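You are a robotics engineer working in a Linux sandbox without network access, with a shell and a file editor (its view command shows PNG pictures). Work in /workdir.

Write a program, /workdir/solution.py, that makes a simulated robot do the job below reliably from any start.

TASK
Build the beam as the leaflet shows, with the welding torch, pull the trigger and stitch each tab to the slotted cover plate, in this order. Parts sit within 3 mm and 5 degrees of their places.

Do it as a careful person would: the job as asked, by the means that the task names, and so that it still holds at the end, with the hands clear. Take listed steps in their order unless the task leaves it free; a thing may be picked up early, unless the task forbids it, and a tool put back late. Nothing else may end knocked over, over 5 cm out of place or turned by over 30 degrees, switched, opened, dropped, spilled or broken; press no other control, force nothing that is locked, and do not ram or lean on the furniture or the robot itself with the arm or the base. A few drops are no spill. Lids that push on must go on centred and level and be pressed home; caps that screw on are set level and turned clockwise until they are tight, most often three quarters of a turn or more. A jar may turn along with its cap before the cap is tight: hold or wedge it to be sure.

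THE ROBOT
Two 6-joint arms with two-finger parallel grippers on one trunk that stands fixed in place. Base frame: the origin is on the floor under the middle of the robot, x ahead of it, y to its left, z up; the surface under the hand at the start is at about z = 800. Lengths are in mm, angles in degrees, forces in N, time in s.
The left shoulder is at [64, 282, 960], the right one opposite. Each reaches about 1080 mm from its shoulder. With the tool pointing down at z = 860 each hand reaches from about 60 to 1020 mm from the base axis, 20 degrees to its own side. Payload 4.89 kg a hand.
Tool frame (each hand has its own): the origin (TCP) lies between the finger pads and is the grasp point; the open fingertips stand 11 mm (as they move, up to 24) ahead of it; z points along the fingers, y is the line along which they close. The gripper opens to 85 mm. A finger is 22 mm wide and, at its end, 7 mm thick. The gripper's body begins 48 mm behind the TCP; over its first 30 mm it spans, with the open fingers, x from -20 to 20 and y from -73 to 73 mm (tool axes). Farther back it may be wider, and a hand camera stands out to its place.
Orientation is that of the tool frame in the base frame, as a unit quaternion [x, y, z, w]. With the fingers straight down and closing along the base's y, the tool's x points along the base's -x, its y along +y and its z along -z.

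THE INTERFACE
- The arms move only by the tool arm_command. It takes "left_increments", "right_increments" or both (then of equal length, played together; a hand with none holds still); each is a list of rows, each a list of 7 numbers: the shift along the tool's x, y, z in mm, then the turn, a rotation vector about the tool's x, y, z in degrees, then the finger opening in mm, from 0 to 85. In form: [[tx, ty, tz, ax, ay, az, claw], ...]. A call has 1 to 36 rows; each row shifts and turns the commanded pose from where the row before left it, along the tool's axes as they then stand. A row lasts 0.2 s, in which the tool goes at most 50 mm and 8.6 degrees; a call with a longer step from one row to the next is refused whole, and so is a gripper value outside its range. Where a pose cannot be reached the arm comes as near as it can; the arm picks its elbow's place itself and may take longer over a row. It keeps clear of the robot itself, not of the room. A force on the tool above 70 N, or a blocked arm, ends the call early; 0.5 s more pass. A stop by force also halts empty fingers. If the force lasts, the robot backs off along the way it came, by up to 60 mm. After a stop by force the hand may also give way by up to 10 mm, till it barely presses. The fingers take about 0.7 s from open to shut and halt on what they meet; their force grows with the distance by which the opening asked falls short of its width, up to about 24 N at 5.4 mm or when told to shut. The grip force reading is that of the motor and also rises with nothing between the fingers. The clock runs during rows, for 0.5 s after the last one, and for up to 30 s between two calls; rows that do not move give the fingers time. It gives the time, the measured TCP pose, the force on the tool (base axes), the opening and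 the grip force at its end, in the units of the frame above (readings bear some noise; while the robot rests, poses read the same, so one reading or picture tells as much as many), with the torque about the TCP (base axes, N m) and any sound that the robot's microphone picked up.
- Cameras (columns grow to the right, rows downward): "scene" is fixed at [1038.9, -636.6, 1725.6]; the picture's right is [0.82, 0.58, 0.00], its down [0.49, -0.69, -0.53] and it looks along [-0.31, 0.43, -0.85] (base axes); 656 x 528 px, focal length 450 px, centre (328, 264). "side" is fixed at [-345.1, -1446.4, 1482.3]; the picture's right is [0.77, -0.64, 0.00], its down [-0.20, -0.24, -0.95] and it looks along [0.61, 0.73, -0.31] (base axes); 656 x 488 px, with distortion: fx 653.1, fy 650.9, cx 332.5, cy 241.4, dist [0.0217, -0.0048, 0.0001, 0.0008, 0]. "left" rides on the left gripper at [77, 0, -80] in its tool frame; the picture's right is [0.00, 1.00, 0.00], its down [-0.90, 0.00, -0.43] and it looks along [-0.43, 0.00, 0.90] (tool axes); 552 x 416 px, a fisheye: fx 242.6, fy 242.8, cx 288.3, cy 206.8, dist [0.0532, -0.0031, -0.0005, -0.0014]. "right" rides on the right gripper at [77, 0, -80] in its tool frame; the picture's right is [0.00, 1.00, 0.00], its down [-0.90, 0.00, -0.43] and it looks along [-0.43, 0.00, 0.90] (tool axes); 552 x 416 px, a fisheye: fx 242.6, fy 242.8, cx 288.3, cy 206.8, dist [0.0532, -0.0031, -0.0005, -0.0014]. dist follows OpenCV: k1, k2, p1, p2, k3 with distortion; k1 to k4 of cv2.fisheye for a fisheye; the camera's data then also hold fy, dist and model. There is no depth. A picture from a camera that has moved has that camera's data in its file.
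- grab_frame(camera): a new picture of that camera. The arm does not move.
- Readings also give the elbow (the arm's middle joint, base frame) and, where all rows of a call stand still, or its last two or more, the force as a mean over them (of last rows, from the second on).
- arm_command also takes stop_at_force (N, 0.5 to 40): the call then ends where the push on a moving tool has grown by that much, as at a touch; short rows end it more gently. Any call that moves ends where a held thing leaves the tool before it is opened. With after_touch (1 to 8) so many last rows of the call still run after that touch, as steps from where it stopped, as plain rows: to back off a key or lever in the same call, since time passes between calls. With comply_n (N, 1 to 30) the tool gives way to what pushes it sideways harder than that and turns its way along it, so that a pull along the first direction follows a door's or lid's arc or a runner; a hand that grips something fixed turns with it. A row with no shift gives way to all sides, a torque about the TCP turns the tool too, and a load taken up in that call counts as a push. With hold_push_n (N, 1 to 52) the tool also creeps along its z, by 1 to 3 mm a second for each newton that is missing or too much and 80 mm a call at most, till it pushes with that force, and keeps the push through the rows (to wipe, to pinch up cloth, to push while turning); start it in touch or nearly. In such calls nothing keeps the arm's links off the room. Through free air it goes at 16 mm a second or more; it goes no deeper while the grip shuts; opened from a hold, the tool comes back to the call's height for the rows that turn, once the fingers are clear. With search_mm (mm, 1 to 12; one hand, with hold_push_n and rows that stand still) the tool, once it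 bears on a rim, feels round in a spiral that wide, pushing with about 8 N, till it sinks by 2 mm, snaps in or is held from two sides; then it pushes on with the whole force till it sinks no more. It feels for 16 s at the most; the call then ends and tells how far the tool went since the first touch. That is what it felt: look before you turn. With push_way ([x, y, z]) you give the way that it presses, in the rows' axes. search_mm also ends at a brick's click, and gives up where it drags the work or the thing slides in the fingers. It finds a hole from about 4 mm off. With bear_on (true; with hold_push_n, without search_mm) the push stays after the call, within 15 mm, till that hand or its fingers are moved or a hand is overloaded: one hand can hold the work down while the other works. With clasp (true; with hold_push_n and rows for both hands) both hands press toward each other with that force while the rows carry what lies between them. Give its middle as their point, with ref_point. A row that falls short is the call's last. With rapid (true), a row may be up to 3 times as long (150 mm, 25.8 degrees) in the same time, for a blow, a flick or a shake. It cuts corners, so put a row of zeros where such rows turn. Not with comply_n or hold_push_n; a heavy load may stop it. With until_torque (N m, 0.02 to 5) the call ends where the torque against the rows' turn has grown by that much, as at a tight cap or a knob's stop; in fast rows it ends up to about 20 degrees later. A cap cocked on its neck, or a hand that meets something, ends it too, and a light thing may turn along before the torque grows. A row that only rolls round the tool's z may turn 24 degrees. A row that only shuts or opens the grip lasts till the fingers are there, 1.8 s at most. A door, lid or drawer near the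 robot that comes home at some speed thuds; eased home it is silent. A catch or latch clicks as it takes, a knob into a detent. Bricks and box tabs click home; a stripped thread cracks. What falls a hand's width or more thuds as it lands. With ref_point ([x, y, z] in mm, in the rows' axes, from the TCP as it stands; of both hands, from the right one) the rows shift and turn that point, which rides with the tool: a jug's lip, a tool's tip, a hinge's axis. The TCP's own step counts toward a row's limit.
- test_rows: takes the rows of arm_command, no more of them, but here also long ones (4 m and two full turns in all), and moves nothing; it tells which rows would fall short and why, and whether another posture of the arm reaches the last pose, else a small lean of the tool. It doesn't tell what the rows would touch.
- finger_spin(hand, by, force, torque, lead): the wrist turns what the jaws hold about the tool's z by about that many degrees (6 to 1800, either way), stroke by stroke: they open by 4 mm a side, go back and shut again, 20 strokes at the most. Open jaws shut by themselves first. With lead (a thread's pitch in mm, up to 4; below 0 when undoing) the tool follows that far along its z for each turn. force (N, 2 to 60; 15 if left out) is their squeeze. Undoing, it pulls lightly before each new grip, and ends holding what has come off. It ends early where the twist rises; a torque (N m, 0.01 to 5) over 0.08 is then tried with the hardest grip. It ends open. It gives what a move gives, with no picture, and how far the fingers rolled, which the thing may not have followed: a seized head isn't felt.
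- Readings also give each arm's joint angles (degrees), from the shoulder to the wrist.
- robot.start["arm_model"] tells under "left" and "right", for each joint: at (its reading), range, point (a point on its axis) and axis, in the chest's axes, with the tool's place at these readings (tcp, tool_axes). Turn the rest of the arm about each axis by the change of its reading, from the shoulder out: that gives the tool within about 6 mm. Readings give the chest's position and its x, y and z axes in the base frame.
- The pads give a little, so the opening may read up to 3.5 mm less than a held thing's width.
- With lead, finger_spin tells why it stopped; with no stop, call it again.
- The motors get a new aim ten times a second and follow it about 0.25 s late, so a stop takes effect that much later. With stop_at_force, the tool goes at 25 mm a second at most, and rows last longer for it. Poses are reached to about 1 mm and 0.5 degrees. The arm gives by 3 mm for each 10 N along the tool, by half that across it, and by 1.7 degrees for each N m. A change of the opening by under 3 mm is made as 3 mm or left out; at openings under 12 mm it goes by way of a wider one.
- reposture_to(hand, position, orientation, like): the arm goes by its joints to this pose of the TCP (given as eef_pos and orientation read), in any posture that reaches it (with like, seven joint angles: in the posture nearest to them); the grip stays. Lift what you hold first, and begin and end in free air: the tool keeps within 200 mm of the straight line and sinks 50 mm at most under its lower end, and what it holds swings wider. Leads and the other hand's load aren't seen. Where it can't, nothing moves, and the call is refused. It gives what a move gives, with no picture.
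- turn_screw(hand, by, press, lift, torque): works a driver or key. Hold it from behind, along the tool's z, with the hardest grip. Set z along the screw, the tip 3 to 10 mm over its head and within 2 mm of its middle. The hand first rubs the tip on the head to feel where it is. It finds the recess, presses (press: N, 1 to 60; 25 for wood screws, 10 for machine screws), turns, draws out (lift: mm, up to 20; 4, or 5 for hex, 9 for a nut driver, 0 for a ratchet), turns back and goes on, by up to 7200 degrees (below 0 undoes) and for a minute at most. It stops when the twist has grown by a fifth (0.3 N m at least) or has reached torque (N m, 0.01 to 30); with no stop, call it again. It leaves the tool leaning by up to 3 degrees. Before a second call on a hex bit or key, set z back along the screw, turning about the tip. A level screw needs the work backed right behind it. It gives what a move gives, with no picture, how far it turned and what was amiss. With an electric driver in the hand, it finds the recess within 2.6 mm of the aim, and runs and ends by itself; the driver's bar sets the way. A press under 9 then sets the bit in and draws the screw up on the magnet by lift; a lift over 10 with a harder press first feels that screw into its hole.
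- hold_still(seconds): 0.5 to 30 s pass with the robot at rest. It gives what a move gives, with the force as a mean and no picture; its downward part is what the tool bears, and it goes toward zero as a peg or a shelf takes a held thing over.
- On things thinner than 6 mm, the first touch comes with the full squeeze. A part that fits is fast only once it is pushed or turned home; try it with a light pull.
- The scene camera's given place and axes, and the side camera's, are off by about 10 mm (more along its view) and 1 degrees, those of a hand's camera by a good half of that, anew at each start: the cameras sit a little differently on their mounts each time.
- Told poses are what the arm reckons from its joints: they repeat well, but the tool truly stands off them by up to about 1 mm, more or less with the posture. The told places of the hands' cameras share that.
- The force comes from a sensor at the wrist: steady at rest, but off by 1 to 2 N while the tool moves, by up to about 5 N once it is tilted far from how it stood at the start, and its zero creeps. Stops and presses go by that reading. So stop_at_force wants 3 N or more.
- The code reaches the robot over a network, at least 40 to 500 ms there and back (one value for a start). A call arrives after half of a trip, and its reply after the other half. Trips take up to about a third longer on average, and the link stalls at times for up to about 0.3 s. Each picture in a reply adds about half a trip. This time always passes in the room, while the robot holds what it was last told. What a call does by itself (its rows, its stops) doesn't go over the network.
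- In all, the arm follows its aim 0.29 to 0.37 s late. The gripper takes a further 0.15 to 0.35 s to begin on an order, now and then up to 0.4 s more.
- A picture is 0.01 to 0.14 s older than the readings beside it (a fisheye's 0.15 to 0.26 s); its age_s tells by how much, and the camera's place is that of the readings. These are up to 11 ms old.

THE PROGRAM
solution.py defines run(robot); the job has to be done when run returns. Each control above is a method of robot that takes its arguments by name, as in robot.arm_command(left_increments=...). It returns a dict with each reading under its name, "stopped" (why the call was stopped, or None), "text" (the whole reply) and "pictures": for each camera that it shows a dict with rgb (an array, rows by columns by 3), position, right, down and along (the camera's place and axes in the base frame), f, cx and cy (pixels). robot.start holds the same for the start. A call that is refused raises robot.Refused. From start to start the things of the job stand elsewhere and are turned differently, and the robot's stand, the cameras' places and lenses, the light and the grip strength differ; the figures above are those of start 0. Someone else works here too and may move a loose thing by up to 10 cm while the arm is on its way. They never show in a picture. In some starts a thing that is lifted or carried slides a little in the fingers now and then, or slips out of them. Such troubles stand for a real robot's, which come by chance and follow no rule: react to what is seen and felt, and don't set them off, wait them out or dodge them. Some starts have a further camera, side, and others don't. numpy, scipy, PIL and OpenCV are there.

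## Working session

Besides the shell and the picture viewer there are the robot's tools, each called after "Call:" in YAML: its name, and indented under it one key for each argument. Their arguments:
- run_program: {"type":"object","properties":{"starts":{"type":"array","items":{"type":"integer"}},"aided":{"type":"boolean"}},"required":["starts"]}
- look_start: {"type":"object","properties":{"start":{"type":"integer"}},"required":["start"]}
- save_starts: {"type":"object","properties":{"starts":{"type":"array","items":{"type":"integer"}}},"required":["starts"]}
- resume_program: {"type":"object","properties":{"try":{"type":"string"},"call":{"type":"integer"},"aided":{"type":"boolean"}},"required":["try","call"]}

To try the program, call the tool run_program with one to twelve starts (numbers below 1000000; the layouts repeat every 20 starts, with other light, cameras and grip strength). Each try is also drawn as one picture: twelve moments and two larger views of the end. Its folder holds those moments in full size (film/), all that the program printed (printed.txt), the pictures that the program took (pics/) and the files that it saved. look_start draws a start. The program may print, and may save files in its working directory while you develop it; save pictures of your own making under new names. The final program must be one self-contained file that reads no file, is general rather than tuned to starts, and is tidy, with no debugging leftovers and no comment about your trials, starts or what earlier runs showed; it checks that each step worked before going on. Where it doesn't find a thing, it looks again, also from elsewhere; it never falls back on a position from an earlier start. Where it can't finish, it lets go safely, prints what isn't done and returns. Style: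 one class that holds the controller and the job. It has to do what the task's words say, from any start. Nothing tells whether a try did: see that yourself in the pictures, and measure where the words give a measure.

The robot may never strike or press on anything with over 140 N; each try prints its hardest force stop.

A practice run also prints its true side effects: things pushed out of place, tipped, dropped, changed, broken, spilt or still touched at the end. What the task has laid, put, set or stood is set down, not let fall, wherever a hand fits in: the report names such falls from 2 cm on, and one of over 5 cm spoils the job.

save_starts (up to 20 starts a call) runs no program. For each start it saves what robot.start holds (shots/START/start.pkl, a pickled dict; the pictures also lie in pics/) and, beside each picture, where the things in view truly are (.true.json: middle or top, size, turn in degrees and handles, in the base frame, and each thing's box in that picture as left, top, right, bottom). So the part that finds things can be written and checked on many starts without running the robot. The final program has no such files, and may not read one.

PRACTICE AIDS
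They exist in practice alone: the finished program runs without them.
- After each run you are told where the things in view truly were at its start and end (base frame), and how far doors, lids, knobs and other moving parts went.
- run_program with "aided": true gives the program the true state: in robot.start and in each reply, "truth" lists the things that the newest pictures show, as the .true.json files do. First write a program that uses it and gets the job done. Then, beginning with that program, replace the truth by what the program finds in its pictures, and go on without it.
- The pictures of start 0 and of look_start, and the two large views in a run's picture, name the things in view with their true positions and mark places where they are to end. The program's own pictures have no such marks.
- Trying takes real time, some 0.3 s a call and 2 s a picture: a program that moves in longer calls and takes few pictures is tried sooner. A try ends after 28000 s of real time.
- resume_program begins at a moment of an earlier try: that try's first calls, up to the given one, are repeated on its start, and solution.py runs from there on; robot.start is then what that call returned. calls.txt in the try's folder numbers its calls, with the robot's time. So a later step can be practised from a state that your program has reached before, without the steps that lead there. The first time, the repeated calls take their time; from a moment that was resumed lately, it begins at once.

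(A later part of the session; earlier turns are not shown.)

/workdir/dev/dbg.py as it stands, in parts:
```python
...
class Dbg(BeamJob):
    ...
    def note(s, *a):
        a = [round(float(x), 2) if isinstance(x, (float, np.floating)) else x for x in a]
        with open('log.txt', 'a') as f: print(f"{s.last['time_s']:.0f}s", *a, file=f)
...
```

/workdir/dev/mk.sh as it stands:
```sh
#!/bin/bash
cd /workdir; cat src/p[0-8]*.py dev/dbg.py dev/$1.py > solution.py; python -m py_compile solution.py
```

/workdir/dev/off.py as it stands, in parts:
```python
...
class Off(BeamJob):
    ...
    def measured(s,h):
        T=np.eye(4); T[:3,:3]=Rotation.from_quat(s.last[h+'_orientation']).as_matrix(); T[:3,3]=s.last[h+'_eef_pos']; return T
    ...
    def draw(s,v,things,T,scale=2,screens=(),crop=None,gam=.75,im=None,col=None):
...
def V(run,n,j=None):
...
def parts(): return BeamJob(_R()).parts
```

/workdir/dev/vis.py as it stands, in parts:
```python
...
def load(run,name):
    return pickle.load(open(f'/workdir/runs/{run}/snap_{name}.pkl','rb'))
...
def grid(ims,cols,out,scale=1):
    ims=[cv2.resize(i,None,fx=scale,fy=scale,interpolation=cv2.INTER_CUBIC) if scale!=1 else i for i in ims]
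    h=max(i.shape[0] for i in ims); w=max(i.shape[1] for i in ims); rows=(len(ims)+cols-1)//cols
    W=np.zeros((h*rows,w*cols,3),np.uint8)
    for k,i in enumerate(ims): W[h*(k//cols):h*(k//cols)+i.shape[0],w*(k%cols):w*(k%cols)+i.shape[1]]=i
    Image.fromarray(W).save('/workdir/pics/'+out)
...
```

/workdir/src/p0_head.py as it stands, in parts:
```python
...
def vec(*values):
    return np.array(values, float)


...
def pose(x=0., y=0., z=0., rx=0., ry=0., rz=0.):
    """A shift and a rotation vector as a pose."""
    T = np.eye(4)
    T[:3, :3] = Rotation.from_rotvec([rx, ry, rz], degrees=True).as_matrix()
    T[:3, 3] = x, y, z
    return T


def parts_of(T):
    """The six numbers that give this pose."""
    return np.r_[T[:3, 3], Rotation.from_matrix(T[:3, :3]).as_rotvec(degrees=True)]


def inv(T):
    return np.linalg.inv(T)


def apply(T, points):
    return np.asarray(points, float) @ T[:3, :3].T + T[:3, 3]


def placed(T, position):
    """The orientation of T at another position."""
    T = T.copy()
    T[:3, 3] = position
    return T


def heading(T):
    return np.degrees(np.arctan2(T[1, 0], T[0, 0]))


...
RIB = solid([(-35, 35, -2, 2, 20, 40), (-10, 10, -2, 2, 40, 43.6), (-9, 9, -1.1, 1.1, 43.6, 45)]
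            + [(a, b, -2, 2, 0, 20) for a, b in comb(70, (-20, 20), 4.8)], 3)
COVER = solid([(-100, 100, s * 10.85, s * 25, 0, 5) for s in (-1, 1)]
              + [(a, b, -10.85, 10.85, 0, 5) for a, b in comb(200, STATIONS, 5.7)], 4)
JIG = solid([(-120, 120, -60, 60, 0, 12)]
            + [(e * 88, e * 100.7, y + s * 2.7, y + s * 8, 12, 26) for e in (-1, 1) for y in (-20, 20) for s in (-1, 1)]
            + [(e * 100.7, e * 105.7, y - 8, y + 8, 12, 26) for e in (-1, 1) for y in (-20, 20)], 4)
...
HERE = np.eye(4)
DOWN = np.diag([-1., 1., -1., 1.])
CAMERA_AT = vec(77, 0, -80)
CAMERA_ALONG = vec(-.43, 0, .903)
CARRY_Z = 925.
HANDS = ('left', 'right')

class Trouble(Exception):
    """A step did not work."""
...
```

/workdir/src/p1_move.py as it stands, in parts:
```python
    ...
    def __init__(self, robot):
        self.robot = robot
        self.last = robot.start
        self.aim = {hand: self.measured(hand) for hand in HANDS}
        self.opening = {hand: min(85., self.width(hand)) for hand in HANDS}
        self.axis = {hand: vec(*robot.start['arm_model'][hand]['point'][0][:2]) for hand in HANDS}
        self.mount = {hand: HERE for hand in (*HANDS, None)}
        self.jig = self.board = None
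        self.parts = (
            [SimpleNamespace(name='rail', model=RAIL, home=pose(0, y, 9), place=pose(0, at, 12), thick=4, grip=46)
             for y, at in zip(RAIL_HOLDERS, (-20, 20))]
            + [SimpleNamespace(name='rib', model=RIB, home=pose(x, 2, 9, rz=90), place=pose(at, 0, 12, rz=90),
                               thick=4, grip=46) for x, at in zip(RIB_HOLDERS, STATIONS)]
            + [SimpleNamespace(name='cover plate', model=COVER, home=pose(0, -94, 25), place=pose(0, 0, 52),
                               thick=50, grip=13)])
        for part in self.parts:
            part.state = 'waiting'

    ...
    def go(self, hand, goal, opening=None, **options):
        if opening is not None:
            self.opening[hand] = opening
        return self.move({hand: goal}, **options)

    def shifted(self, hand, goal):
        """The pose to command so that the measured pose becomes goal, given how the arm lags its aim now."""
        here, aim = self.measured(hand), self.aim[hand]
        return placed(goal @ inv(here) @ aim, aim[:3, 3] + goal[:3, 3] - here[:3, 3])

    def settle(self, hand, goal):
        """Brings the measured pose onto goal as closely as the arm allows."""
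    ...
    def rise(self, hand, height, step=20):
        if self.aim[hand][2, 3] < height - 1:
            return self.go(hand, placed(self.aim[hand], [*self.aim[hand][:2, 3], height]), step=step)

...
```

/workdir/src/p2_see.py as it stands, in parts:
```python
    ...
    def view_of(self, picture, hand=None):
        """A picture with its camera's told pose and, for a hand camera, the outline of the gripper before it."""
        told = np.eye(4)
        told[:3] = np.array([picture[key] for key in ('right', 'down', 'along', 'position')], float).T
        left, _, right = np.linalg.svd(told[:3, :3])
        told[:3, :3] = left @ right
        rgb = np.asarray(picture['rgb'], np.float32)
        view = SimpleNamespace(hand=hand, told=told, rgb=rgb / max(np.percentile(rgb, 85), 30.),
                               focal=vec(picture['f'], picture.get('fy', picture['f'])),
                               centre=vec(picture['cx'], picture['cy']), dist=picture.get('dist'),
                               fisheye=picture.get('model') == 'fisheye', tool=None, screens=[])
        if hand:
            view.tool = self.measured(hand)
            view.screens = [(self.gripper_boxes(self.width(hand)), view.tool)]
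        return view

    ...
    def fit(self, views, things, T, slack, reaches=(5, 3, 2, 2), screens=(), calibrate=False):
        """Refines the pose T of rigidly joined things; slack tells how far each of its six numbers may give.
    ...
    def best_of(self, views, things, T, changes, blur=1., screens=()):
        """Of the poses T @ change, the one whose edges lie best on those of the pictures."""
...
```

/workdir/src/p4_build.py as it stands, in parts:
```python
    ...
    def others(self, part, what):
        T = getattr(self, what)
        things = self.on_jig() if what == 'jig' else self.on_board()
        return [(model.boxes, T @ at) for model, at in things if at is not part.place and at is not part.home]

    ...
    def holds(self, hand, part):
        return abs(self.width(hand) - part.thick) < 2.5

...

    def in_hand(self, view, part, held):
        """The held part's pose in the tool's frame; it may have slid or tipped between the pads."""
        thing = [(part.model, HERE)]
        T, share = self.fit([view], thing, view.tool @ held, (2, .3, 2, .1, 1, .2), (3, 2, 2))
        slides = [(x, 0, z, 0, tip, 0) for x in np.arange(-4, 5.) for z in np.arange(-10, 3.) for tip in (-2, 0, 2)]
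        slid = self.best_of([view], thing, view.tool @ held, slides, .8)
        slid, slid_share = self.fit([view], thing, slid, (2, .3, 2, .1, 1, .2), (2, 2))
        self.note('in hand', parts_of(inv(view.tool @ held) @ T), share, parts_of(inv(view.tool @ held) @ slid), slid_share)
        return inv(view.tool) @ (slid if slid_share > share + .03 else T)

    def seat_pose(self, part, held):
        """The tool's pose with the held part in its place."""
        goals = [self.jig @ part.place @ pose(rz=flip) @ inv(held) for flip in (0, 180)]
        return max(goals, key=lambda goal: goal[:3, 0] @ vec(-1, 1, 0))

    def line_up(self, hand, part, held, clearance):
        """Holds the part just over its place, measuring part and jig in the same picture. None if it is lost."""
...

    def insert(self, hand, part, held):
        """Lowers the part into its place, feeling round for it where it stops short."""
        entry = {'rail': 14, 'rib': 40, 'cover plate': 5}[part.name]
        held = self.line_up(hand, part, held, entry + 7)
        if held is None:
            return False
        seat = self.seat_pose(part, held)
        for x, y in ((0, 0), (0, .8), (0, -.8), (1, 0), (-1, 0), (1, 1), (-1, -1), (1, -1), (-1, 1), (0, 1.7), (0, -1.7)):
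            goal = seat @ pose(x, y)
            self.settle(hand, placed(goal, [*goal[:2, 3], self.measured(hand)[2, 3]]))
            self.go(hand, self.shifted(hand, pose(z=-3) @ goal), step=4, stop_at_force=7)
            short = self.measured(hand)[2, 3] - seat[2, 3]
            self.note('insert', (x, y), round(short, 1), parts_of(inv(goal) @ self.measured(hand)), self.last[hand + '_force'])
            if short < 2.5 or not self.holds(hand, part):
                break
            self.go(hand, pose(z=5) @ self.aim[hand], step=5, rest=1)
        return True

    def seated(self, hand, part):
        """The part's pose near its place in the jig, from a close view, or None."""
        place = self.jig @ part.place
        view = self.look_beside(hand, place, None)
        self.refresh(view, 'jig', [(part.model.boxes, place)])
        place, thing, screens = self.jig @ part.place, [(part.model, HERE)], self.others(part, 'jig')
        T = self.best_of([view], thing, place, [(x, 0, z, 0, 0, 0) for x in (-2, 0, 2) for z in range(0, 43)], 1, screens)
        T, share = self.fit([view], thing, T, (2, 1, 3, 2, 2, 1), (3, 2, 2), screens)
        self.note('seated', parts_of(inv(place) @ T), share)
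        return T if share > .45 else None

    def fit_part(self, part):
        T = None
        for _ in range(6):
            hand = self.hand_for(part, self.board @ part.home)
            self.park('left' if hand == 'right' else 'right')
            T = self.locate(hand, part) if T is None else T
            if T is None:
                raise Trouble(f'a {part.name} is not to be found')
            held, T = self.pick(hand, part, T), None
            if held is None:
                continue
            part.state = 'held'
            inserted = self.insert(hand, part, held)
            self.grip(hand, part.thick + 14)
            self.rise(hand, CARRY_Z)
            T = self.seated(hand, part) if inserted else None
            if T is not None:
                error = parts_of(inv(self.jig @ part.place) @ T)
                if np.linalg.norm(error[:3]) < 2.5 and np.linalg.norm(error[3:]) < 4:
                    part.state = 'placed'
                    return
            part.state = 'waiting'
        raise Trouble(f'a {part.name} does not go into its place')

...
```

View /workdir/pics/a.png

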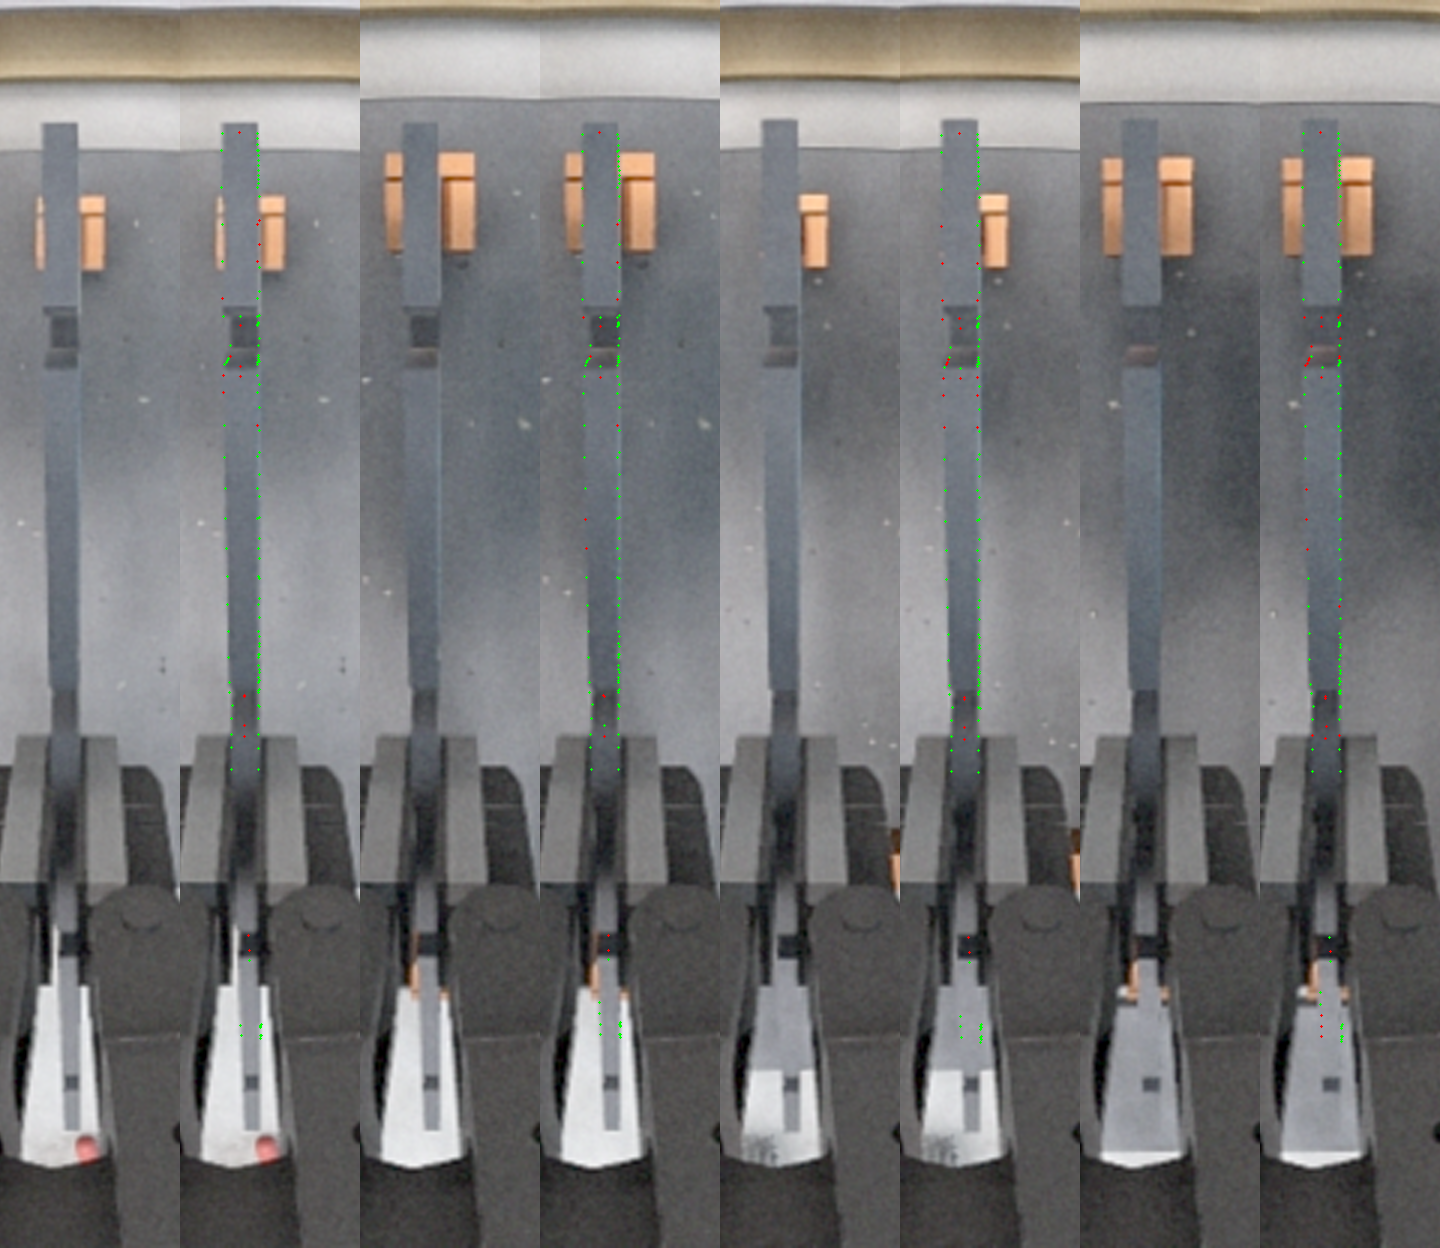

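```bash
cd /workdir; cat > dev/t6.py <<'E'
from off import *
ref={}
for n in list(range(1,34)):
    j,v=V('032',n)
    C=inv(v.tool)@v.told
    ref.setdefault(v.hand,C)
    d=pickle.load(open(f'/workdir/runs/032_start6/v{n:03d}.pkl','rb'))
    print(n,v.hand,C[:3,3],parts_of(inv(ref[v.hand])@C)[3:],'tool',v.tool[:3,3],round(heading(v.tool@inv(DOWN))), d['pic'].get('age_s'))
print({k:x for k,x in d['pic'].items() if k!='rgb'})
E
cd dev; python t6.py
```

```text
1 right [ 77.9   0.1 -80.2] [-0. -0. -0.] tool [ 650.4 -100.1 1099.8] 0 0.213
2 right [ 77.8   0.  -80.2] [-0.01 -0.08 -0.16] tool [ 580.2 -189.8 1099.8] 0 0.212
3 right [ 77.6  -0.2 -80.4] [-0.02 -0.01 -0.02] tool [569.1 -38.9 922. ] 0 0.204
4 right [ 77.    -0.83 -80.3 ] [ 0.03  0.04 -0.08] tool [582.3  -4.  903.9] -90 0.223
5 right [ 77.62   0.09 -80.39] [-0.02 -0.07 -0.05] tool [588.7  50.9 881.4] 0 0.223
6 right [ 77.31   0.1  -80.82] [ 0.01 -0.01 -0.03] tool [524.3 -39.2 905.9] 0 0.209
7 right [ 77.58   0.36 -80.11] [-0.01 -0.06 -0.09] tool [ 589.2 -129.1  880.9] 0 0.219
8 right [ 76.89   0.77 -80.32] [ 0.   -0.06 -0.06] tool [582.  -73.9 903.8] 80 0.223
9 left [ 76.95   1.58 -80.14] [-0. -0. -0.] tool [571.  -33.9 920.7] 0 0.21
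10 left [ 78.53  -0.28 -79.38] [-0.03  0.04 -0.  ] tool [584.8   1.  902.7] -90 0.202
11 left [ 76.94   1.56 -79.85] [0.08 0.04 0.02] tool [590.2  56.2 880.1] 0 0.218
12 left [ 77.34   1.4  -79.34] [ 0.06  0.09 -0.  ] tool [525.8 -34.4 905.2] 0 0.224
13 left [ 77.14   1.53 -79.55] [ 0.03 -0.05 -0.03] tool [ 590.1 -123.9  879.9] 0 0.231
14 left [ 75.53   0.61 -79.72] [0.04 0.11 0.06] tool [583.6 -68.6 902.7] 80 0.214
15 left [ 77.08   1.11 -79.61] [0.06 0.05 0.06] tool [ 649.5  170.9 1099.6] 0 0.224
16 left [ 77.24   1.41 -79.75] [0.05 0.03 0.08] tool [614.4 272.9 924.8] 0 0.202
17 left [ 78.25  -0.57 -79.84] [0.1  0.16 0.04] tool [605.7 -33.4 924.8] -90 0.226
18 left [ 78.54  -0.23 -79.87] [-0.03  0.12  0.  ] tool [604.5 -35.4 878.6] -90 0.216
19 left [ 78.25  -0.34 -79.76] [ 0.    0.02 -0.06] tool [570.2 -33.2 923.9] -90 0.205
20 left [ 77.09   1.04 -79.71] [0.13 0.1  0.01] tool [614.4 313.5 925.2] 0 0.218
21 left [ 78.57  -0.52 -79.52] [ 0.04  0.15 -0.05] tool [565.1 -34.1 924.7] -90 0.219
22 left [ 78.47  -0.52 -79.52] [ 0.02  0.16 -0.06] tool [565.5 -34.2 879.5] -90 0.21
23 left [ 77.97  -0.07 -79.52] [ 0.08 -0.01 -0.03] tool [529.9 -32.9 926. ] -90 0.222
24 left [ 78.42  -0.2  -79.58] [0.04 0.06 0.08] tool [498.5 238.1 926.1] -90 0.229
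25 left [ 77.45   1.36 -79.57] [ 0.08  0.1  -0.01] tool [ 584.1 -108.3  925.8] 0 0.211
26 left [ 77.19   1.3  -79.7 ] [0.1  0.11 0.07] tool [ 578.5 -109.6  915.2] 0 0.199
27 left [ 77.19   1.53 -79.62] [ 0.11  0.07 -0.04] tool [ 584.9 -142.6  924.4] -1 0.215
28 left [ 77.15   1.15 -79.64] [0.06 0.12 0.07] tool [ 585.  -106.8  924.7] 0 0.22
29 left [ 77.28   1.27 -79.21] [0.05 0.11 0.06] tool [ 585.4 -109.3  906.1] 0 0.212
30 left [ 77.29   1.3  -79.7 ] [0.11 0.03 0.03] tool [ 584.7 -141.2  924.4] 0 0.207
31 left [ 78.29  -0.42 -79.41] [ 0.07  0.07 -0.06] tool [556.  238.8 925.6] -90 0.203
32 left [ 77.22   1.3  -79.69] [0.06 0.04 0.03] tool [585.4 -56.1 925.1] -1 0.201
33 left [ 77.48   1.5  -79.93] [ 0.04  0.02 -0.03] tool [579.  -58.4 915.6] 0 0.2
{'position': array([498.7, -56.9, 992.7]), 'right': array([0., 1., 0.]), 'down': array([ 0.89, -0.  ,  0.46]), 'along': array([ 0.46,  0.  , -0.89]), 'f': 242.6, 'cx': 288.3, 'cy': 206.8, 'fy': 242.8, 'dist': array([ 0.05, -0.  , -0.  , -0.  ]), 'model': 'fisheye', 'age_s': 0.2}
```

```bash
cd /workdir; cat > dev/t6.py <<'E'
from off import *
for s in range(0,20):
    st=pickle.load(open(f'/workdir/shots/{s}/start.pkl','rb'))
    j=Off(); j.last=st
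    o=[]
    for h in HANDS:
        v=j.view_of(st['pictures'][h],h); C=inv(v.tool)@v.told
        o+=[C[:3,3],C[:3,2], v.focal, v.rgb.shape[:2]]
    print(s,*o)
print(repr(st['pictures']['left']['down'].tolist()), st['left_orientation'])
for hand,ns in (('right',range(3,9)),('left',range(9,15))):
  for variant in (0,1):
    views=[V('032',n)[1] for n in ns]
    j=V('032',15)[0]; T=j.jig
    if variant:
        for v in views: v.told[:3,3]=v.tool[:3,3]+v.told[:3,:3]@vec(0,-35.1,-105.3)
    for _ in range(3): T,sh=j.fit(views,[(JIG,HERE)],T,(10,10,.3,0,0,2),(5,3,2,2),calibrate=True)
    print(hand,variant,parts_of(T),sh,parts_of(j.mount[hand]),[parts_of(inv(T)@j.fit([v],[(JIG,HERE)],T,(5,5,0,0,0,2),(3,2))[0])[[0,1,5]] for v in views])
E
cd dev; python t6.py
```

```text
0 [ 78.04   0.8  -79.76] [-0.43 -0.    0.9 ] [242.6 242.8] (416, 552) [ 77.4   -0.34 -80.2 ] [-0.43 -0.    0.9 ] [242.6 242.8] (416, 552)
1 [ 76.96   1.7  -79.45] [-0.43  0.    0.9 ] [242.6 242.8] (416, 552) [ 77.7    0.76 -80.2 ] [-0.43 -0.    0.9 ] [242.6 242.8] (416, 552)
2 [ 76.8  -1.4 -79.6] [-0.43 -0.    0.9 ] [242.6 242.8] (416, 552) [ 76.4  -0.4 -80.3] [-0.43 -0.    0.9 ] [242.6 242.8] (416, 552)
3 [ 75.7   0.5 -79.6] [-0.43  0.    0.9 ] [242.6 242.8] (416, 552) [ 77.    0.5 -80.3] [-0.43  0.    0.9 ] [242.6 242.8] (416, 552)
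4 [ 75.36   0.54 -79.35] [-0.43 -0.    0.9 ] [242.6 242.8] (416, 552) [ 76.6    0.85 -80.2 ] [-0.43 -0.    0.9 ] [242.6 242.8] (416, 552)
5 [ 77.84   1.64 -79.66] [-0.43 -0.    0.9 ] [242.6 242.8] (416, 552) [ 77.86  -0.16 -80.24] [-0.43 -0.    0.9 ] [242.6 242.8] (416, 552)
6 [ 77.31   1.31 -79.61] [-0.43  0.    0.9 ] [242.6 242.8] (416, 552) [ 77.5   0.2 -80.5] [-0.43  0.    0.9 ] [242.6 242.8] (416, 552)
7 [ 75.5   1.1 -79.6] [-0.43 -0.    0.9 ] [242.6 242.8] (416, 552) [ 77.2   1.  -80.4] [-0.43 -0.    0.9 ] [242.6 242.8] (416, 552)
8 [ 78.6  -1.  -79.4] [-0.43 -0.    0.9 ] [242.6 242.8] (416, 552) [ 76.76  -0.99 -80.55] [-0.43 -0.    0.9 ] [242.6 242.8] (416, 552)
9 [ 77.7   -0.84 -79.5 ] [-0.43 -0.    0.9 ] [242.6 242.8] (416, 552) [ 76.8  -0.4 -80. ] [-0.43 -0.    0.9 ] [242.6 242.8] (416, 552)
10 [ 75.54  -0.44 -79.55] [-0.43 -0.    0.9 ] [242.6 242.8] (416, 552) [ 76.1   0.5 -80.4] [-0.43  0.    0.9 ] [242.6 242.8] (416, 552)
11 [ 75.5   0.7 -79.8] [-0.43 -0.    0.9 ] [242.6 242.8] (416, 552) [ 76.64   0.96 -80.35] [-0.43 -0.    0.9 ] [242.6 242.8] (416, 552)
12 [ 76.61   1.19 -79.7 ] [-0.43 -0.    0.9 ] [242.6 242.8] (416, 552) [ 76.7    0.76 -78.4 ] [-0.43 -0.    0.9 ] [242.6 242.8] (416, 552)
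13 [ 76.76   1.94 -79.65] [-0.43 -0.    0.9 ] [242.6 242.8] (416, 552) [ 77.8    0.54 -80.3 ] [-0.43  0.    0.9 ] [242.6 242.8] (416, 552)
14 [ 74.84   1.7  -78.35] [-0.43  0.    0.9 ] [242.6 242.8] (416, 552) [ 77.8   0.8 -80.5] [-0.43  0.    0.9 ] [242.6 242.8] (416, 552)
15 [ 74.8   0.9 -77.4] [-0.43 -0.    0.9 ] [242.6 242.8] (416, 552) [ 77.2    0.59 -80.1 ] [-0.43 -0.    0.9 ] [242.6 242.8] (416, 552)
16 [ 78.1  -0.9 -79.7] [-0.43  0.    0.9 ] [242.6 242.8] (416, 552) [ 76.5  -0.7 -80.3] [-0.43 -0.    0.9 ] [242.6 242.8] (416, 552)
17 [ 76.84   0.94 -79.76] [-0.43 -0.    0.9 ] [242.6 242.8] (416, 552) [ 77.8    0.04 -80.  ] [-0.43 -0.    0.9 ] [242.6 242.8] (416, 552)
18 [ 79.3  -0.2 -79. ] [-0.43 -0.    0.9 ] [242.6 242.8] (416, 552) [ 77.3   -0.95 -80.1 ] [-0.43 -0.    0.9 ] [242.6 242.8] (416, 552)
19 [ 77.5  -1.6 -79.7] [-0.43 -0.    0.9 ] [242.6 242.8] (416, 552) [ 76.4  -0.4 -80. ] [-0.43  0.    0.9 ] [242.6 242.8] (416, 552)
[0.9027, -0.0001, 0.4303] [0.0, 1.0, 0.0, 0.0]
right 0 [584.24 -34.95 800.1    0.     0.    89.96] 0.8366477272727273 [ 0.67  2.07 -5.58  0.01  0.23  0.4 ] [array([-0.2 , -0.23,  0.02]), array([ 0.11, -0.01, -0.01]), array([-0.  ,  0.04, -0.05]), array([ 0.04, -0.05,  0.02]), array([-0.08, -0.02,  0.07]), array([ 0.05,  0.06, -0.  ])]
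right 1 [584.94 -35.06 799.67   0.     0.    90.01] 0.830028328611898 [ 0.83  2.19 -5.51  0.01  0.21  0.35] [array([ 0.03, -0.23,  0.03]), array([ 0.05,  0.01, -0.02]), array([ 0.07,  0.02, -0.02]), array([-0.06,  0.09,  0.04]), array([-0.33, -0.14,  0.13]), array([ 0.06,  0.04, -0.01])]
left 0 [584.74 -34.18 799.71   0.     0.    89.8 ] 0.8223534756928669 [ 2.45 -1.24 -2.03  0.52  0.21  0.03] [array([ 0.02, -0.29,  0.07]), array([0.19, 0.01, 0.01]), array([-0.08, -0.02, -0.09]), array([-0.24,  0.28,  0.03]), array([-0.11, -0.01, -0.05]), array([0.04, 0.11, 0.06])]
left 1 [585.05 -35.57 799.92   0.     0.    89.85] 0.8279324509356458 [ 2.85 -1.46 -2.05  0.39  0.14 -0.03] [array([-0.09, -0.02,  0.09]), array([ 0.02, -0.02, -0.03]), array([-0.08, -0.03, -0.1 ]), array([ 0.07, -0.02, -0.04]), array([-0.02, -0.  ,  0.02]), array([0.06, 0.02, 0.02])]
```

```bash
cd /workdir; python - <<'E'
s=open('src/p2_see.py').read()
s=s.replace("""            view.tool = self.measured(hand)
""","""            view.tool = self.measured(hand)
            told[:3, 3] = view.tool[:3, 3] + told[:3, :3] @ CAMERA_OFFSET
""")
open('src/p2_see.py','w').write(s)
s=open('src/p0_head.py').read()
s=s.replace("""CAMERA_ALONG = vec(-.43, 0, .903)
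""","""CAMERA_ALONG = vec(-.43, 0, .903)
CAMERA_OFFSET = vec(0, -35.1, -105.3)  # CAMERA_AT along the camera's own axes
""")
open('src/p0_head.py','w').write(s)

s=open('src/p4_build.py').read()
a=s.index("    def in_hand"); b=s.index("    def seat_pose")
s=s[:a]+'''    def in_hand(self, view, part, held):
        """The held part's pose in the tool's frame. Only the cover plate shows how far it has slid."""
        thing, T, slack = [(part.model, HERE)], view.tool @ held, (0, 1, 0, 0, 0, .3)
        if part.model is COVER:
            T = self.best_of([view], thing, T, [(0, 0, z, 0, 0, 0) for z in np.arange(-9, 2.)], .8)
            slack = (1, 1, 2, 1, 1, .3)
        T, share = self.fit([view], thing, T, slack, (3, 2, 2))
        self.note('in hand', parts_of(inv(view.tool @ held) @ T), share)
        return inv(view.tool) @ T if share > .5 else held

'''+s[b:]
a=s.index("    def insert"); b=s.index("    def seated")
s=s[:a]+'''    def insert(self, hand, part, held):
        """Lowers the part into its place, feeling round for it where it stops short. False if it is lost."""
        for _ in range(3):
            held = self.line_up(hand, part, held, part.entry + 10)
            if held is None:
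                return False
            seat, short = self.seat_pose(part, held), part.entry
            for count, (x, y) in enumerate(FEELING):
                if y and short < part.entry - 5:
                    continue
                goal = seat @ pose(x, y)
                self.settle(hand, placed(goal, [*goal[:2, 3], self.measured(hand)[2, 3]]))
                self.go(hand, self.shifted(hand, pose(z=-3) @ goal), step=4, stop_at_force=6)
                short = self.measured(hand)[2, 3] - seat[2, 3]
                self.note('insert', (x, y), round(short, 1), parts_of(inv(goal) @ self.measured(hand)), self.last[hand + '_force'])
                slid = count >= 2 and short < min(9, part.entry - 3)
                if short < 2.5 or slid or not self.holds(hand, part):
                    return True
                self.go(hand, pose(z=4) @ self.aim[hand], step=5, rest=1)
            self.rise(hand, CARRY_Z, step=10)
        raise Trouble(f'a {part.name} does not go into its place')

'''+s[b:]
s=s.replace("""                error = parts_of(inv(self.jig @ part.place) @ T)
                if np.linalg.norm(error[:3]) < 2.5 and np.linalg.norm(error[3:]) < 4:
""","""                if np.abs(apply(T, part.model.points) - apply(self.jig @ part.place, part.model.points)).max() < 3:
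""")
open('src/p4_build.py','w').write(s)
s=open('src/p1_move.py').read()
s=s.replace("thick=4, grip=46)\n             for y, at","thick=4,\n                             grip=46, entry=14) for y, at")
s=s.replace("thick=4, grip=46) for x","thick=4, grip=46, entry=40) for x").replace("thick=50, grip=13)","thick=50, grip=13, entry=5)")
open('src/p1_move.py','w').write(s)
s=open('src/p0_head.py').read()
s=s.replace("HANDS = (","FEELING = ((0, 0), (.8, 0), (-.8, 0), (0, 1), (0, -1), (1.6, 0), (-1.6, 0), (1, 1), (-1, -1), (1, -1), (-1, 1),\n           (2.4, 0), (-2.4, 0), (0, 2), (0, -2))\nHANDS = (")
open('src/p0_head.py','w').write(s)
E
cat > dev/t6.py <<'E'
from off import *
ims=[]
for n,k in ((19,0),(23,1),(30,2),(43,3),(27,2)):
    j,v=V('032',n); part=j.parts[k]
    j.look_beside=lambda *a: v
    T=j.seated('left',part)
    ims.append(j.draw(v,[(part.model,HERE)],T,scale=3,screens=j.others(part,'jig'),crop=(180,0,400,330),gam=.6))
grid(ims[1:4],3,'a.png')
E
cd dev; python t6.py; cd ..; dev/mk.sh r1
```

```text
seated [-0.1  -0.04  0.81  0.04 -0.1  -0.09] 0.7548387096774194
seated [-0.25  0.47  0.85  0.1   0.11 -0.04] 0.7948717948717948
seated [ 0.77 -0.22  1.92 -0.05  0.07  0.08] 0.9159663865546218
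seated [ 0.2   0.03  2.02 -0.02 -0.24 -0.04] 0.9327731092436975
seated [ 2.17  0.55 18.    0.32 -0.35 -0.25] 0.9557522123893806
```

View /workdir/pics/a.png

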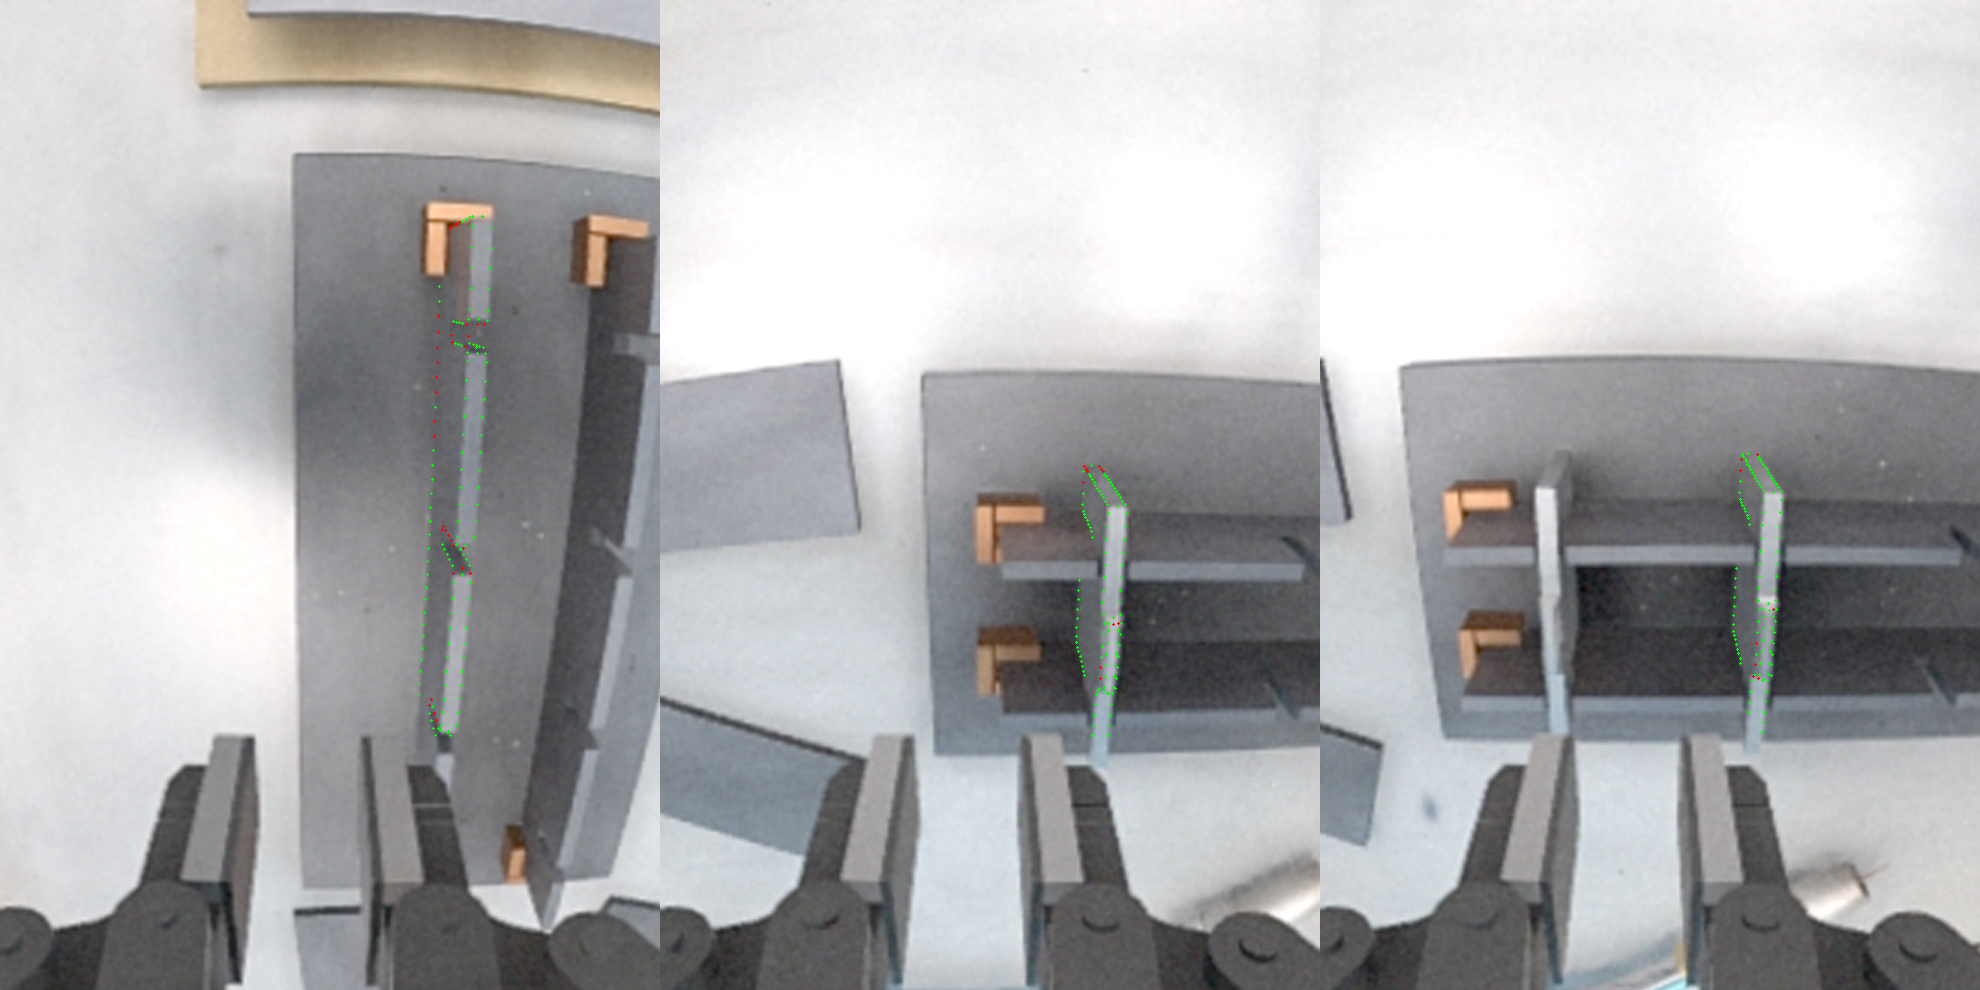

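```bash
cd /workdir; python - <<'E'
s=open('src/p4_build.py').read()
s=s.replace("""                if np.abs(apply(T, part.model.points) - apply(self.jig @ part.place, part.model.points)).max() < 3:
""","""                off = apply(T, part.model.points) - apply(self.jig @ part.place, part.model.points)
                if np.abs(off).max() < (5 if part.model is RIB else 2.8):
""")
open('src/p4_build.py','w').write(s)
E
dev/mk.sh r1
```

```text
(no output)
```

Call:
run_program:
  starts: [6,2,8,15]

```text
start 6: the program ran to its end; ended at 473 s after 226 calls; force stops 0; side effects: none; picture: runs/033_start6/film.png
truly, at the start (base frame, mm): long notched rail middle [615.0, 347.0, 829.0], turned 0.0 degrees; long notched rail middle [615.0, 307.0, 829.0], turned 0.0 degrees; short cross rib middle [534.0, 237.0, 831.0], turned -90.0 degrees; short cross rib middle [588.0, 237.0, 831.0], turned -90.0 degrees; short cross rib middle [642.0, 237.0, 831.0], turned -90.0 degrees; short cross rib middle [696.0, 237.0, 831.0], turned -90.0 degrees; slotted cover plate middle [615.0, 141.0, 827.0], turned 0.0 degrees; welding torch middle [745.0, -191.0, 814.0], turned -144.0 degrees; beam jig middle [585.0, -35.0, 813.0], turned -90.0 degrees; trigger mode dial middle [730.0, 545.0, 1068.0], turned to 0.0 degrees (shut 0.0, open 70.0); steel test coupon middle [550.0, -235.0, 803.0], turned -86.0 degrees; steel test coupon middle [658.0, -241.0, 803.0], turned -109.0 degrees; gas nozzle middle [720.0, -17.0, 813.0], turned -144.0 degrees; gas test button middle [733.0, 612.0, 985.0], slid to -0.0 (shut 0.0, open 4.0); torch trigger middle [761.0, -268.0, 815.0], slid to -0.0 (shut 0.0, open 4.0); welding magnet middle [555.0, 426.0, 808.0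], turned 10.0 degrees
truly, at the end (base frame, mm): long notched rail middle [565.0, -36.0, 832.0], turned -90.0 degrees; long notched rail middle [605.0, -36.0, 832.0], turned -90.0 degrees; short cross rib middle [585.0, -111.0, 834.0], turned 1.0 degrees; short cross rib middle [585.0, -61.0, 834.0], turned 0.0 degrees; short cross rib middle [584.0, -11.0, 834.0], turned 0.0 degrees; short cross rib middle [584.0, 39.0, 834.0], turned 0.0 degrees; slotted cover plate middle [585.0, -36.0, 854.0], turned -90.0 degrees; welding torch middle [745.0, -191.0, 814.0], turned -144.0 degrees; wire brush middle [545.0, -500.0, 820.0], turned 93.0 degrees; welding magnet middle [555.0, 426.0, 808.0], turned 10.0 degrees; magnetic earth clamp middle [545.0, 565.0, 831.0], turned -90.0 degrees; steel test coupon middle [550.0, -235.0, 803.0], turned -86.0 degrees; pliers middle [632.0, -462.0, 808.0], turned -82.0 degrees; beam parts board middle [615.0, 235.0, 812.0], turned -90.0 degrees; steel test coupon middle [658.0, -241.0, 803.0], turned -109.0 degrees; spare gas nozzle middle [545.0, -700.0, 819.0], turned -90.0 degrees
truly, parts that move: trigger mode dial turns from 0 (shut) to 70 (open) degrees: 0 at the start, 0 to 0 on the way, 0 at the end; gas test button slides from 0 (shut) to 4 (open) mm: -0 at the start, -0 to -0 on the way, -0 at the end; torch trigger slides from 0 (shut) to 4 (open) mm: -0 at the start, -0 to -0 on the way, -0 at the end

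start 2: the program ran to its end; ended at 445 s after 228 calls; force stops 0; side effects: none; picture: runs/033_start2/film.png
truly, at the start (base frame, mm): long notched rail middle [601.0, 245.0, 829.0], turned 1.0 degrees; long notched rail middle [602.0, 205.0, 829.0], turned 1.0 degrees; short cross rib middle [522.0, 134.0, 831.0], turned -89.0 degrees; short cross rib middle [576.0, 135.0, 831.0], turned -89.0 degrees; short cross rib middle [630.0, 135.0, 831.0], turned -89.0 degrees; short cross rib middle [684.0, 136.0, 831.0], turned -89.0 degrees; slotted cover plate middle [604.0, 39.0, 827.0], turned 1.0 degrees; welding torch middle [745.0, -291.0, 814.0], turned -144.0 degrees; beam parts board middle [603.0, 133.0, 812.0], turned -89.0 degrees; welding magnet middle [555.0, 326.0, 808.0], turned 10.0 degrees; trigger mode dial middle [730.0, 445.0, 1068.0], turned to 0.0 degrees (shut 0.0, open 70.0); steel test coupon middle [550.0, -335.0, 803.0], turned -86.0 degrees; beam jig middle [585.0, -135.0, 813.0], turned -90.0 degrees; steel test coupon middle [695.0, -348.0, 803.0], turned -95.0 degrees; torch trigger middle [761.0, -368.0, 815.0], slid to -0.0 (shut 0.0, open 4.0); gas nozzle middle [720.0, -117.0, 813.0], turned -144.0 degrees
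truly, at the end (base frame, mm): long notched rail middle [565.0, -135.0, 832.0], turned -90.0 degrees; long notched rail middle [605.0, -135.0, 832.0], turned -90.0 degrees; short cross rib middle [585.0, -210.0, 834.0], turned 0.0 degrees; short cross rib middle [585.0, -161.0, 834.0], turned 0.0 degrees; short cross rib middle [586.0, -110.0, 834.0], turned 0.0 degrees; short cross rib middle [586.0, -61.0, 834.0], turned 0.0 degrees; slotted cover plate middle [586.0, -136.0, 854.0], turned -90.0 degrees; welding torch middle [745.0, -291.0, 814.0], turned -144.0 degrees; magnetic earth clamp middle [545.0, 465.0, 831.0], turned -90.0 degrees; welding magnet middle [555.0, 326.0, 808.0], turned 10.0 degrees; steel test coupon middle [550.0, -335.0, 803.0], turned -86.0 degrees; wire brush middle [545.0, -600.0, 820.0], turned 93.0 degrees; trigger mode dial middle [730.0, 445.0, 1068.0], turned to 0.0 degrees (shut 0.0, open 70.0); gas test button middle [733.0, 512.0, 985.0], slid to -0.0 (shut 0.0, open 4.0); pliers middle [632.0, -562.0, 808.0], turned -82.0 degrees; current dial middle [730.0, 565.0, 1068.0], turned to 100.0 degrees (shut 0.0, open 200.0)
truly, parts that move: trigger mode dial turns from 0 (shut) to 70 (open) degrees: 0 at the start, 0 to 0 on the way, 0 at the end; torch trigger slides from 0 (shut) to 4 (open) mm: -0 at the start, -0 to -0 on the way, -0 at the end; gas test button slides from 0 (shut) to 4 (open) mm: -0 at the start, -0 to -0 on the way, -0 at the end; current dial turns from 0 (shut) to 200 (open) degrees: 100 at the start, 100 to 100 on the way, 100 at the end

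start 8: the program ran to its end; ended at 513 s after 266 calls; force stops 0; side effects: none; picture: runs/033_start8/film.png
truly, at the start (base frame, mm): long notched rail middle [615.0, 247.0, 829.0], turned 0.0 degrees; long notched rail middle [615.0, 207.0, 829.0], turned 0.0 degrees; short cross rib middle [534.0, 137.0, 831.0], turned -90.0 degrees; short cross rib middle [588.0, 137.0, 831.0], turned -90.0 degrees; short cross rib middle [642.0, 137.0, 831.0], turned -90.0 degrees; short cross rib middle [696.0, 137.0, 831.0], turned -90.0 degrees; slotted cover plate middle [615.0, 41.0, 827.0], turned 0.0 degrees; welding torch middle [745.0, -291.0, 814.0], turned -144.0 degrees; beam parts board middle [615.0, 135.0, 812.0], turned -90.0 degrees; beam jig middle [585.0, -135.0, 813.0], turned -90.0 degrees; steel test coupon middle [550.0, -335.0, 803.0], turned -86.0 degrees; welding magnet middle [555.0, 326.0, 808.0], turned 10.0 degrees; steel test coupon middle [645.0, -361.0, 803.0], turned -85.0 degrees; gas nozzle middle [720.0, -117.0, 813.0], turned -144.0 degrees; torch trigger middle [761.0, -368.0, 815.0], slid to -0.0 (shut 0.0, open 4.0); gas test button middle [733.0, 512.0, 985.0], slid to -0.0 (shut 0.0, open 4.0)
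truly, at the end (base frame, mm): long notched rail middle [566.0, -135.0, 832.0], turned -90.0 degrees; long notched rail middle [606.0, -135.0, 832.0], turned -90.0 degrees; short cross rib middle [586.0, -211.0, 834.0], turned 0.0 degrees; short cross rib middle [585.0, -161.0, 834.0], turned 0.0 degrees; short cross rib middle [585.0, -110.0, 834.0], turned 0.0 degrees; short cross rib middle [586.0, -61.0, 834.0], turned 0.0 degrees; slotted cover plate middle [586.0, -136.0, 854.0], turned -90.0 degrees; welding torch middle [745.0, -291.0, 814.0], turned -144.0 degrees; magnetic earth clamp middle [545.0, 465.0, 831.0], turned -90.0 degrees; welding magnet middle [555.0, 326.0, 808.0], turned 10.0 degrees; steel test coupon middle [550.0, -335.0, 803.0], turned -86.0 degrees; wire brush middle [545.0, -600.0, 820.0], turned 93.0 degrees; steel test coupon middle [645.0, -361.0, 803.0], turned -85.0 degrees; pliers middle [632.0, -562.0, 808.0], turned -82.0 degrees; beam jig middle [585.0, -135.0, 813.0], turned -90.0 degrees; beam parts board middle [615.0, 135.0, 812.0], turned -90.0 degrees
truly, parts that move: torch trigger slides from 0 (shut) to 4 (open) mm: -0 at the start, -0 to -0 on the way, -0 at the end; gas test button slides from 0 (shut) to 4 (open) mm: -0 at the start, -0 to -0 on the way, -0 at the end; current dial turns from 0 (shut) to 200 (open) degrees: 100 at the start, 100 to 100 on the way, 100 at the end; trigger mode dial turns from 0 (shut) to 70 (open) degrees: 0 at the start, 0 to 0 on the way, 0 at the end

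start 15: the program ran to its end; ended at 767 s after 382 calls; force stops 0; side effects: none; picture: runs/033_start15/film.png
truly, at the start (base frame, mm): long notched rail middle [765.0, 247.0, 829.0], turned 0.0 degrees; long notched rail middle [765.0, 207.0, 829.0], turned 0.0 degrees; short cross rib middle [684.0, 137.0, 831.0], turned -90.0 degrees; short cross rib middle [738.0, 137.0, 831.0], turned -90.0 degrees; short cross rib middle [792.0, 137.0, 831.0], turned -90.0 degrees; short cross rib middle [846.0, 137.0, 831.0], turned -90.0 degrees; slotted cover plate middle [765.0, 41.0, 827.0], turned 0.0 degrees; welding torch middle [895.0, -291.0, 814.0], turned -144.0 degrees; beam jig middle [735.0, -135.0, 813.0], turned -90.0 degrees; steel test coupon middle [700.0, -335.0, 803.0], turned -86.0 degrees; welding magnet middle [705.0, 326.0, 808.0], turned 10.0 degrees; magnetic earth clamp middle [695.0, 465.0, 831.0], turned -90.0 degrees; trigger mode dial middle [880.0, 445.0, 1068.0], turned to 0.0 degrees (shut 0.0, open 70.0); gas nozzle middle [870.0, -117.0, 813.0], turned -144.0 degrees; steel test coupon middle [850.0, -356.0, 803.0], turned -109.0 degrees; beam parts board middle [765.0, 135.0, 812.0], turned -90.0 degrees
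truly, at the end (base frame, mm): long notched rail middle [715.0, -136.0, 832.0], turned -90.0 degrees; long notched rail middle [755.0, -136.0, 832.0], turned -90.0 degrees; short cross rib middle [735.0, -211.0, 834.0], turned 0.0 degrees; short cross rib middle [735.0, -161.0, 834.0], turned 0.0 degrees; short cross rib middle [736.0, -111.0, 834.0], turned 0.0 degrees; short cross rib middle [736.0, -61.0, 834.0], turned 0.0 degrees; slotted cover plate middle [735.0, -136.0, 854.0], turned -90.0 degrees; welding torch middle [895.0, -291.0, 814.0], turned -144.0 degrees; magnetic earth clamp middle [695.0, 465.0, 831.0], turned -90.0 degrees; welding magnet middle [705.0, 326.0, 808.0], turned 10.0 degrees; steel test coupon middle [700.0, -335.0, 803.0], turned -86.0 degrees; wire brush middle [695.0, -600.0, 820.0], turned 93.0 degrees
truly, parts that move: trigger mode dial turns from 0 (shut) to 70 (open) degrees: 0 at the start, 0 to 0 on the way, 0 at the end; torch trigger slides from 0 (shut) to 4 (open) mm: -0 at the start, -0 to -0 on the way, -0 at the end; gas test button slides from 0 (shut) to 4 (open) mm: -0 at the start, -0 to -0 on the way, -0 at the end; welder power switch turns from 0 (shut) to 90 (open) degrees: 90 at the start, 90 to 90 on the way, 90 at the end
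```

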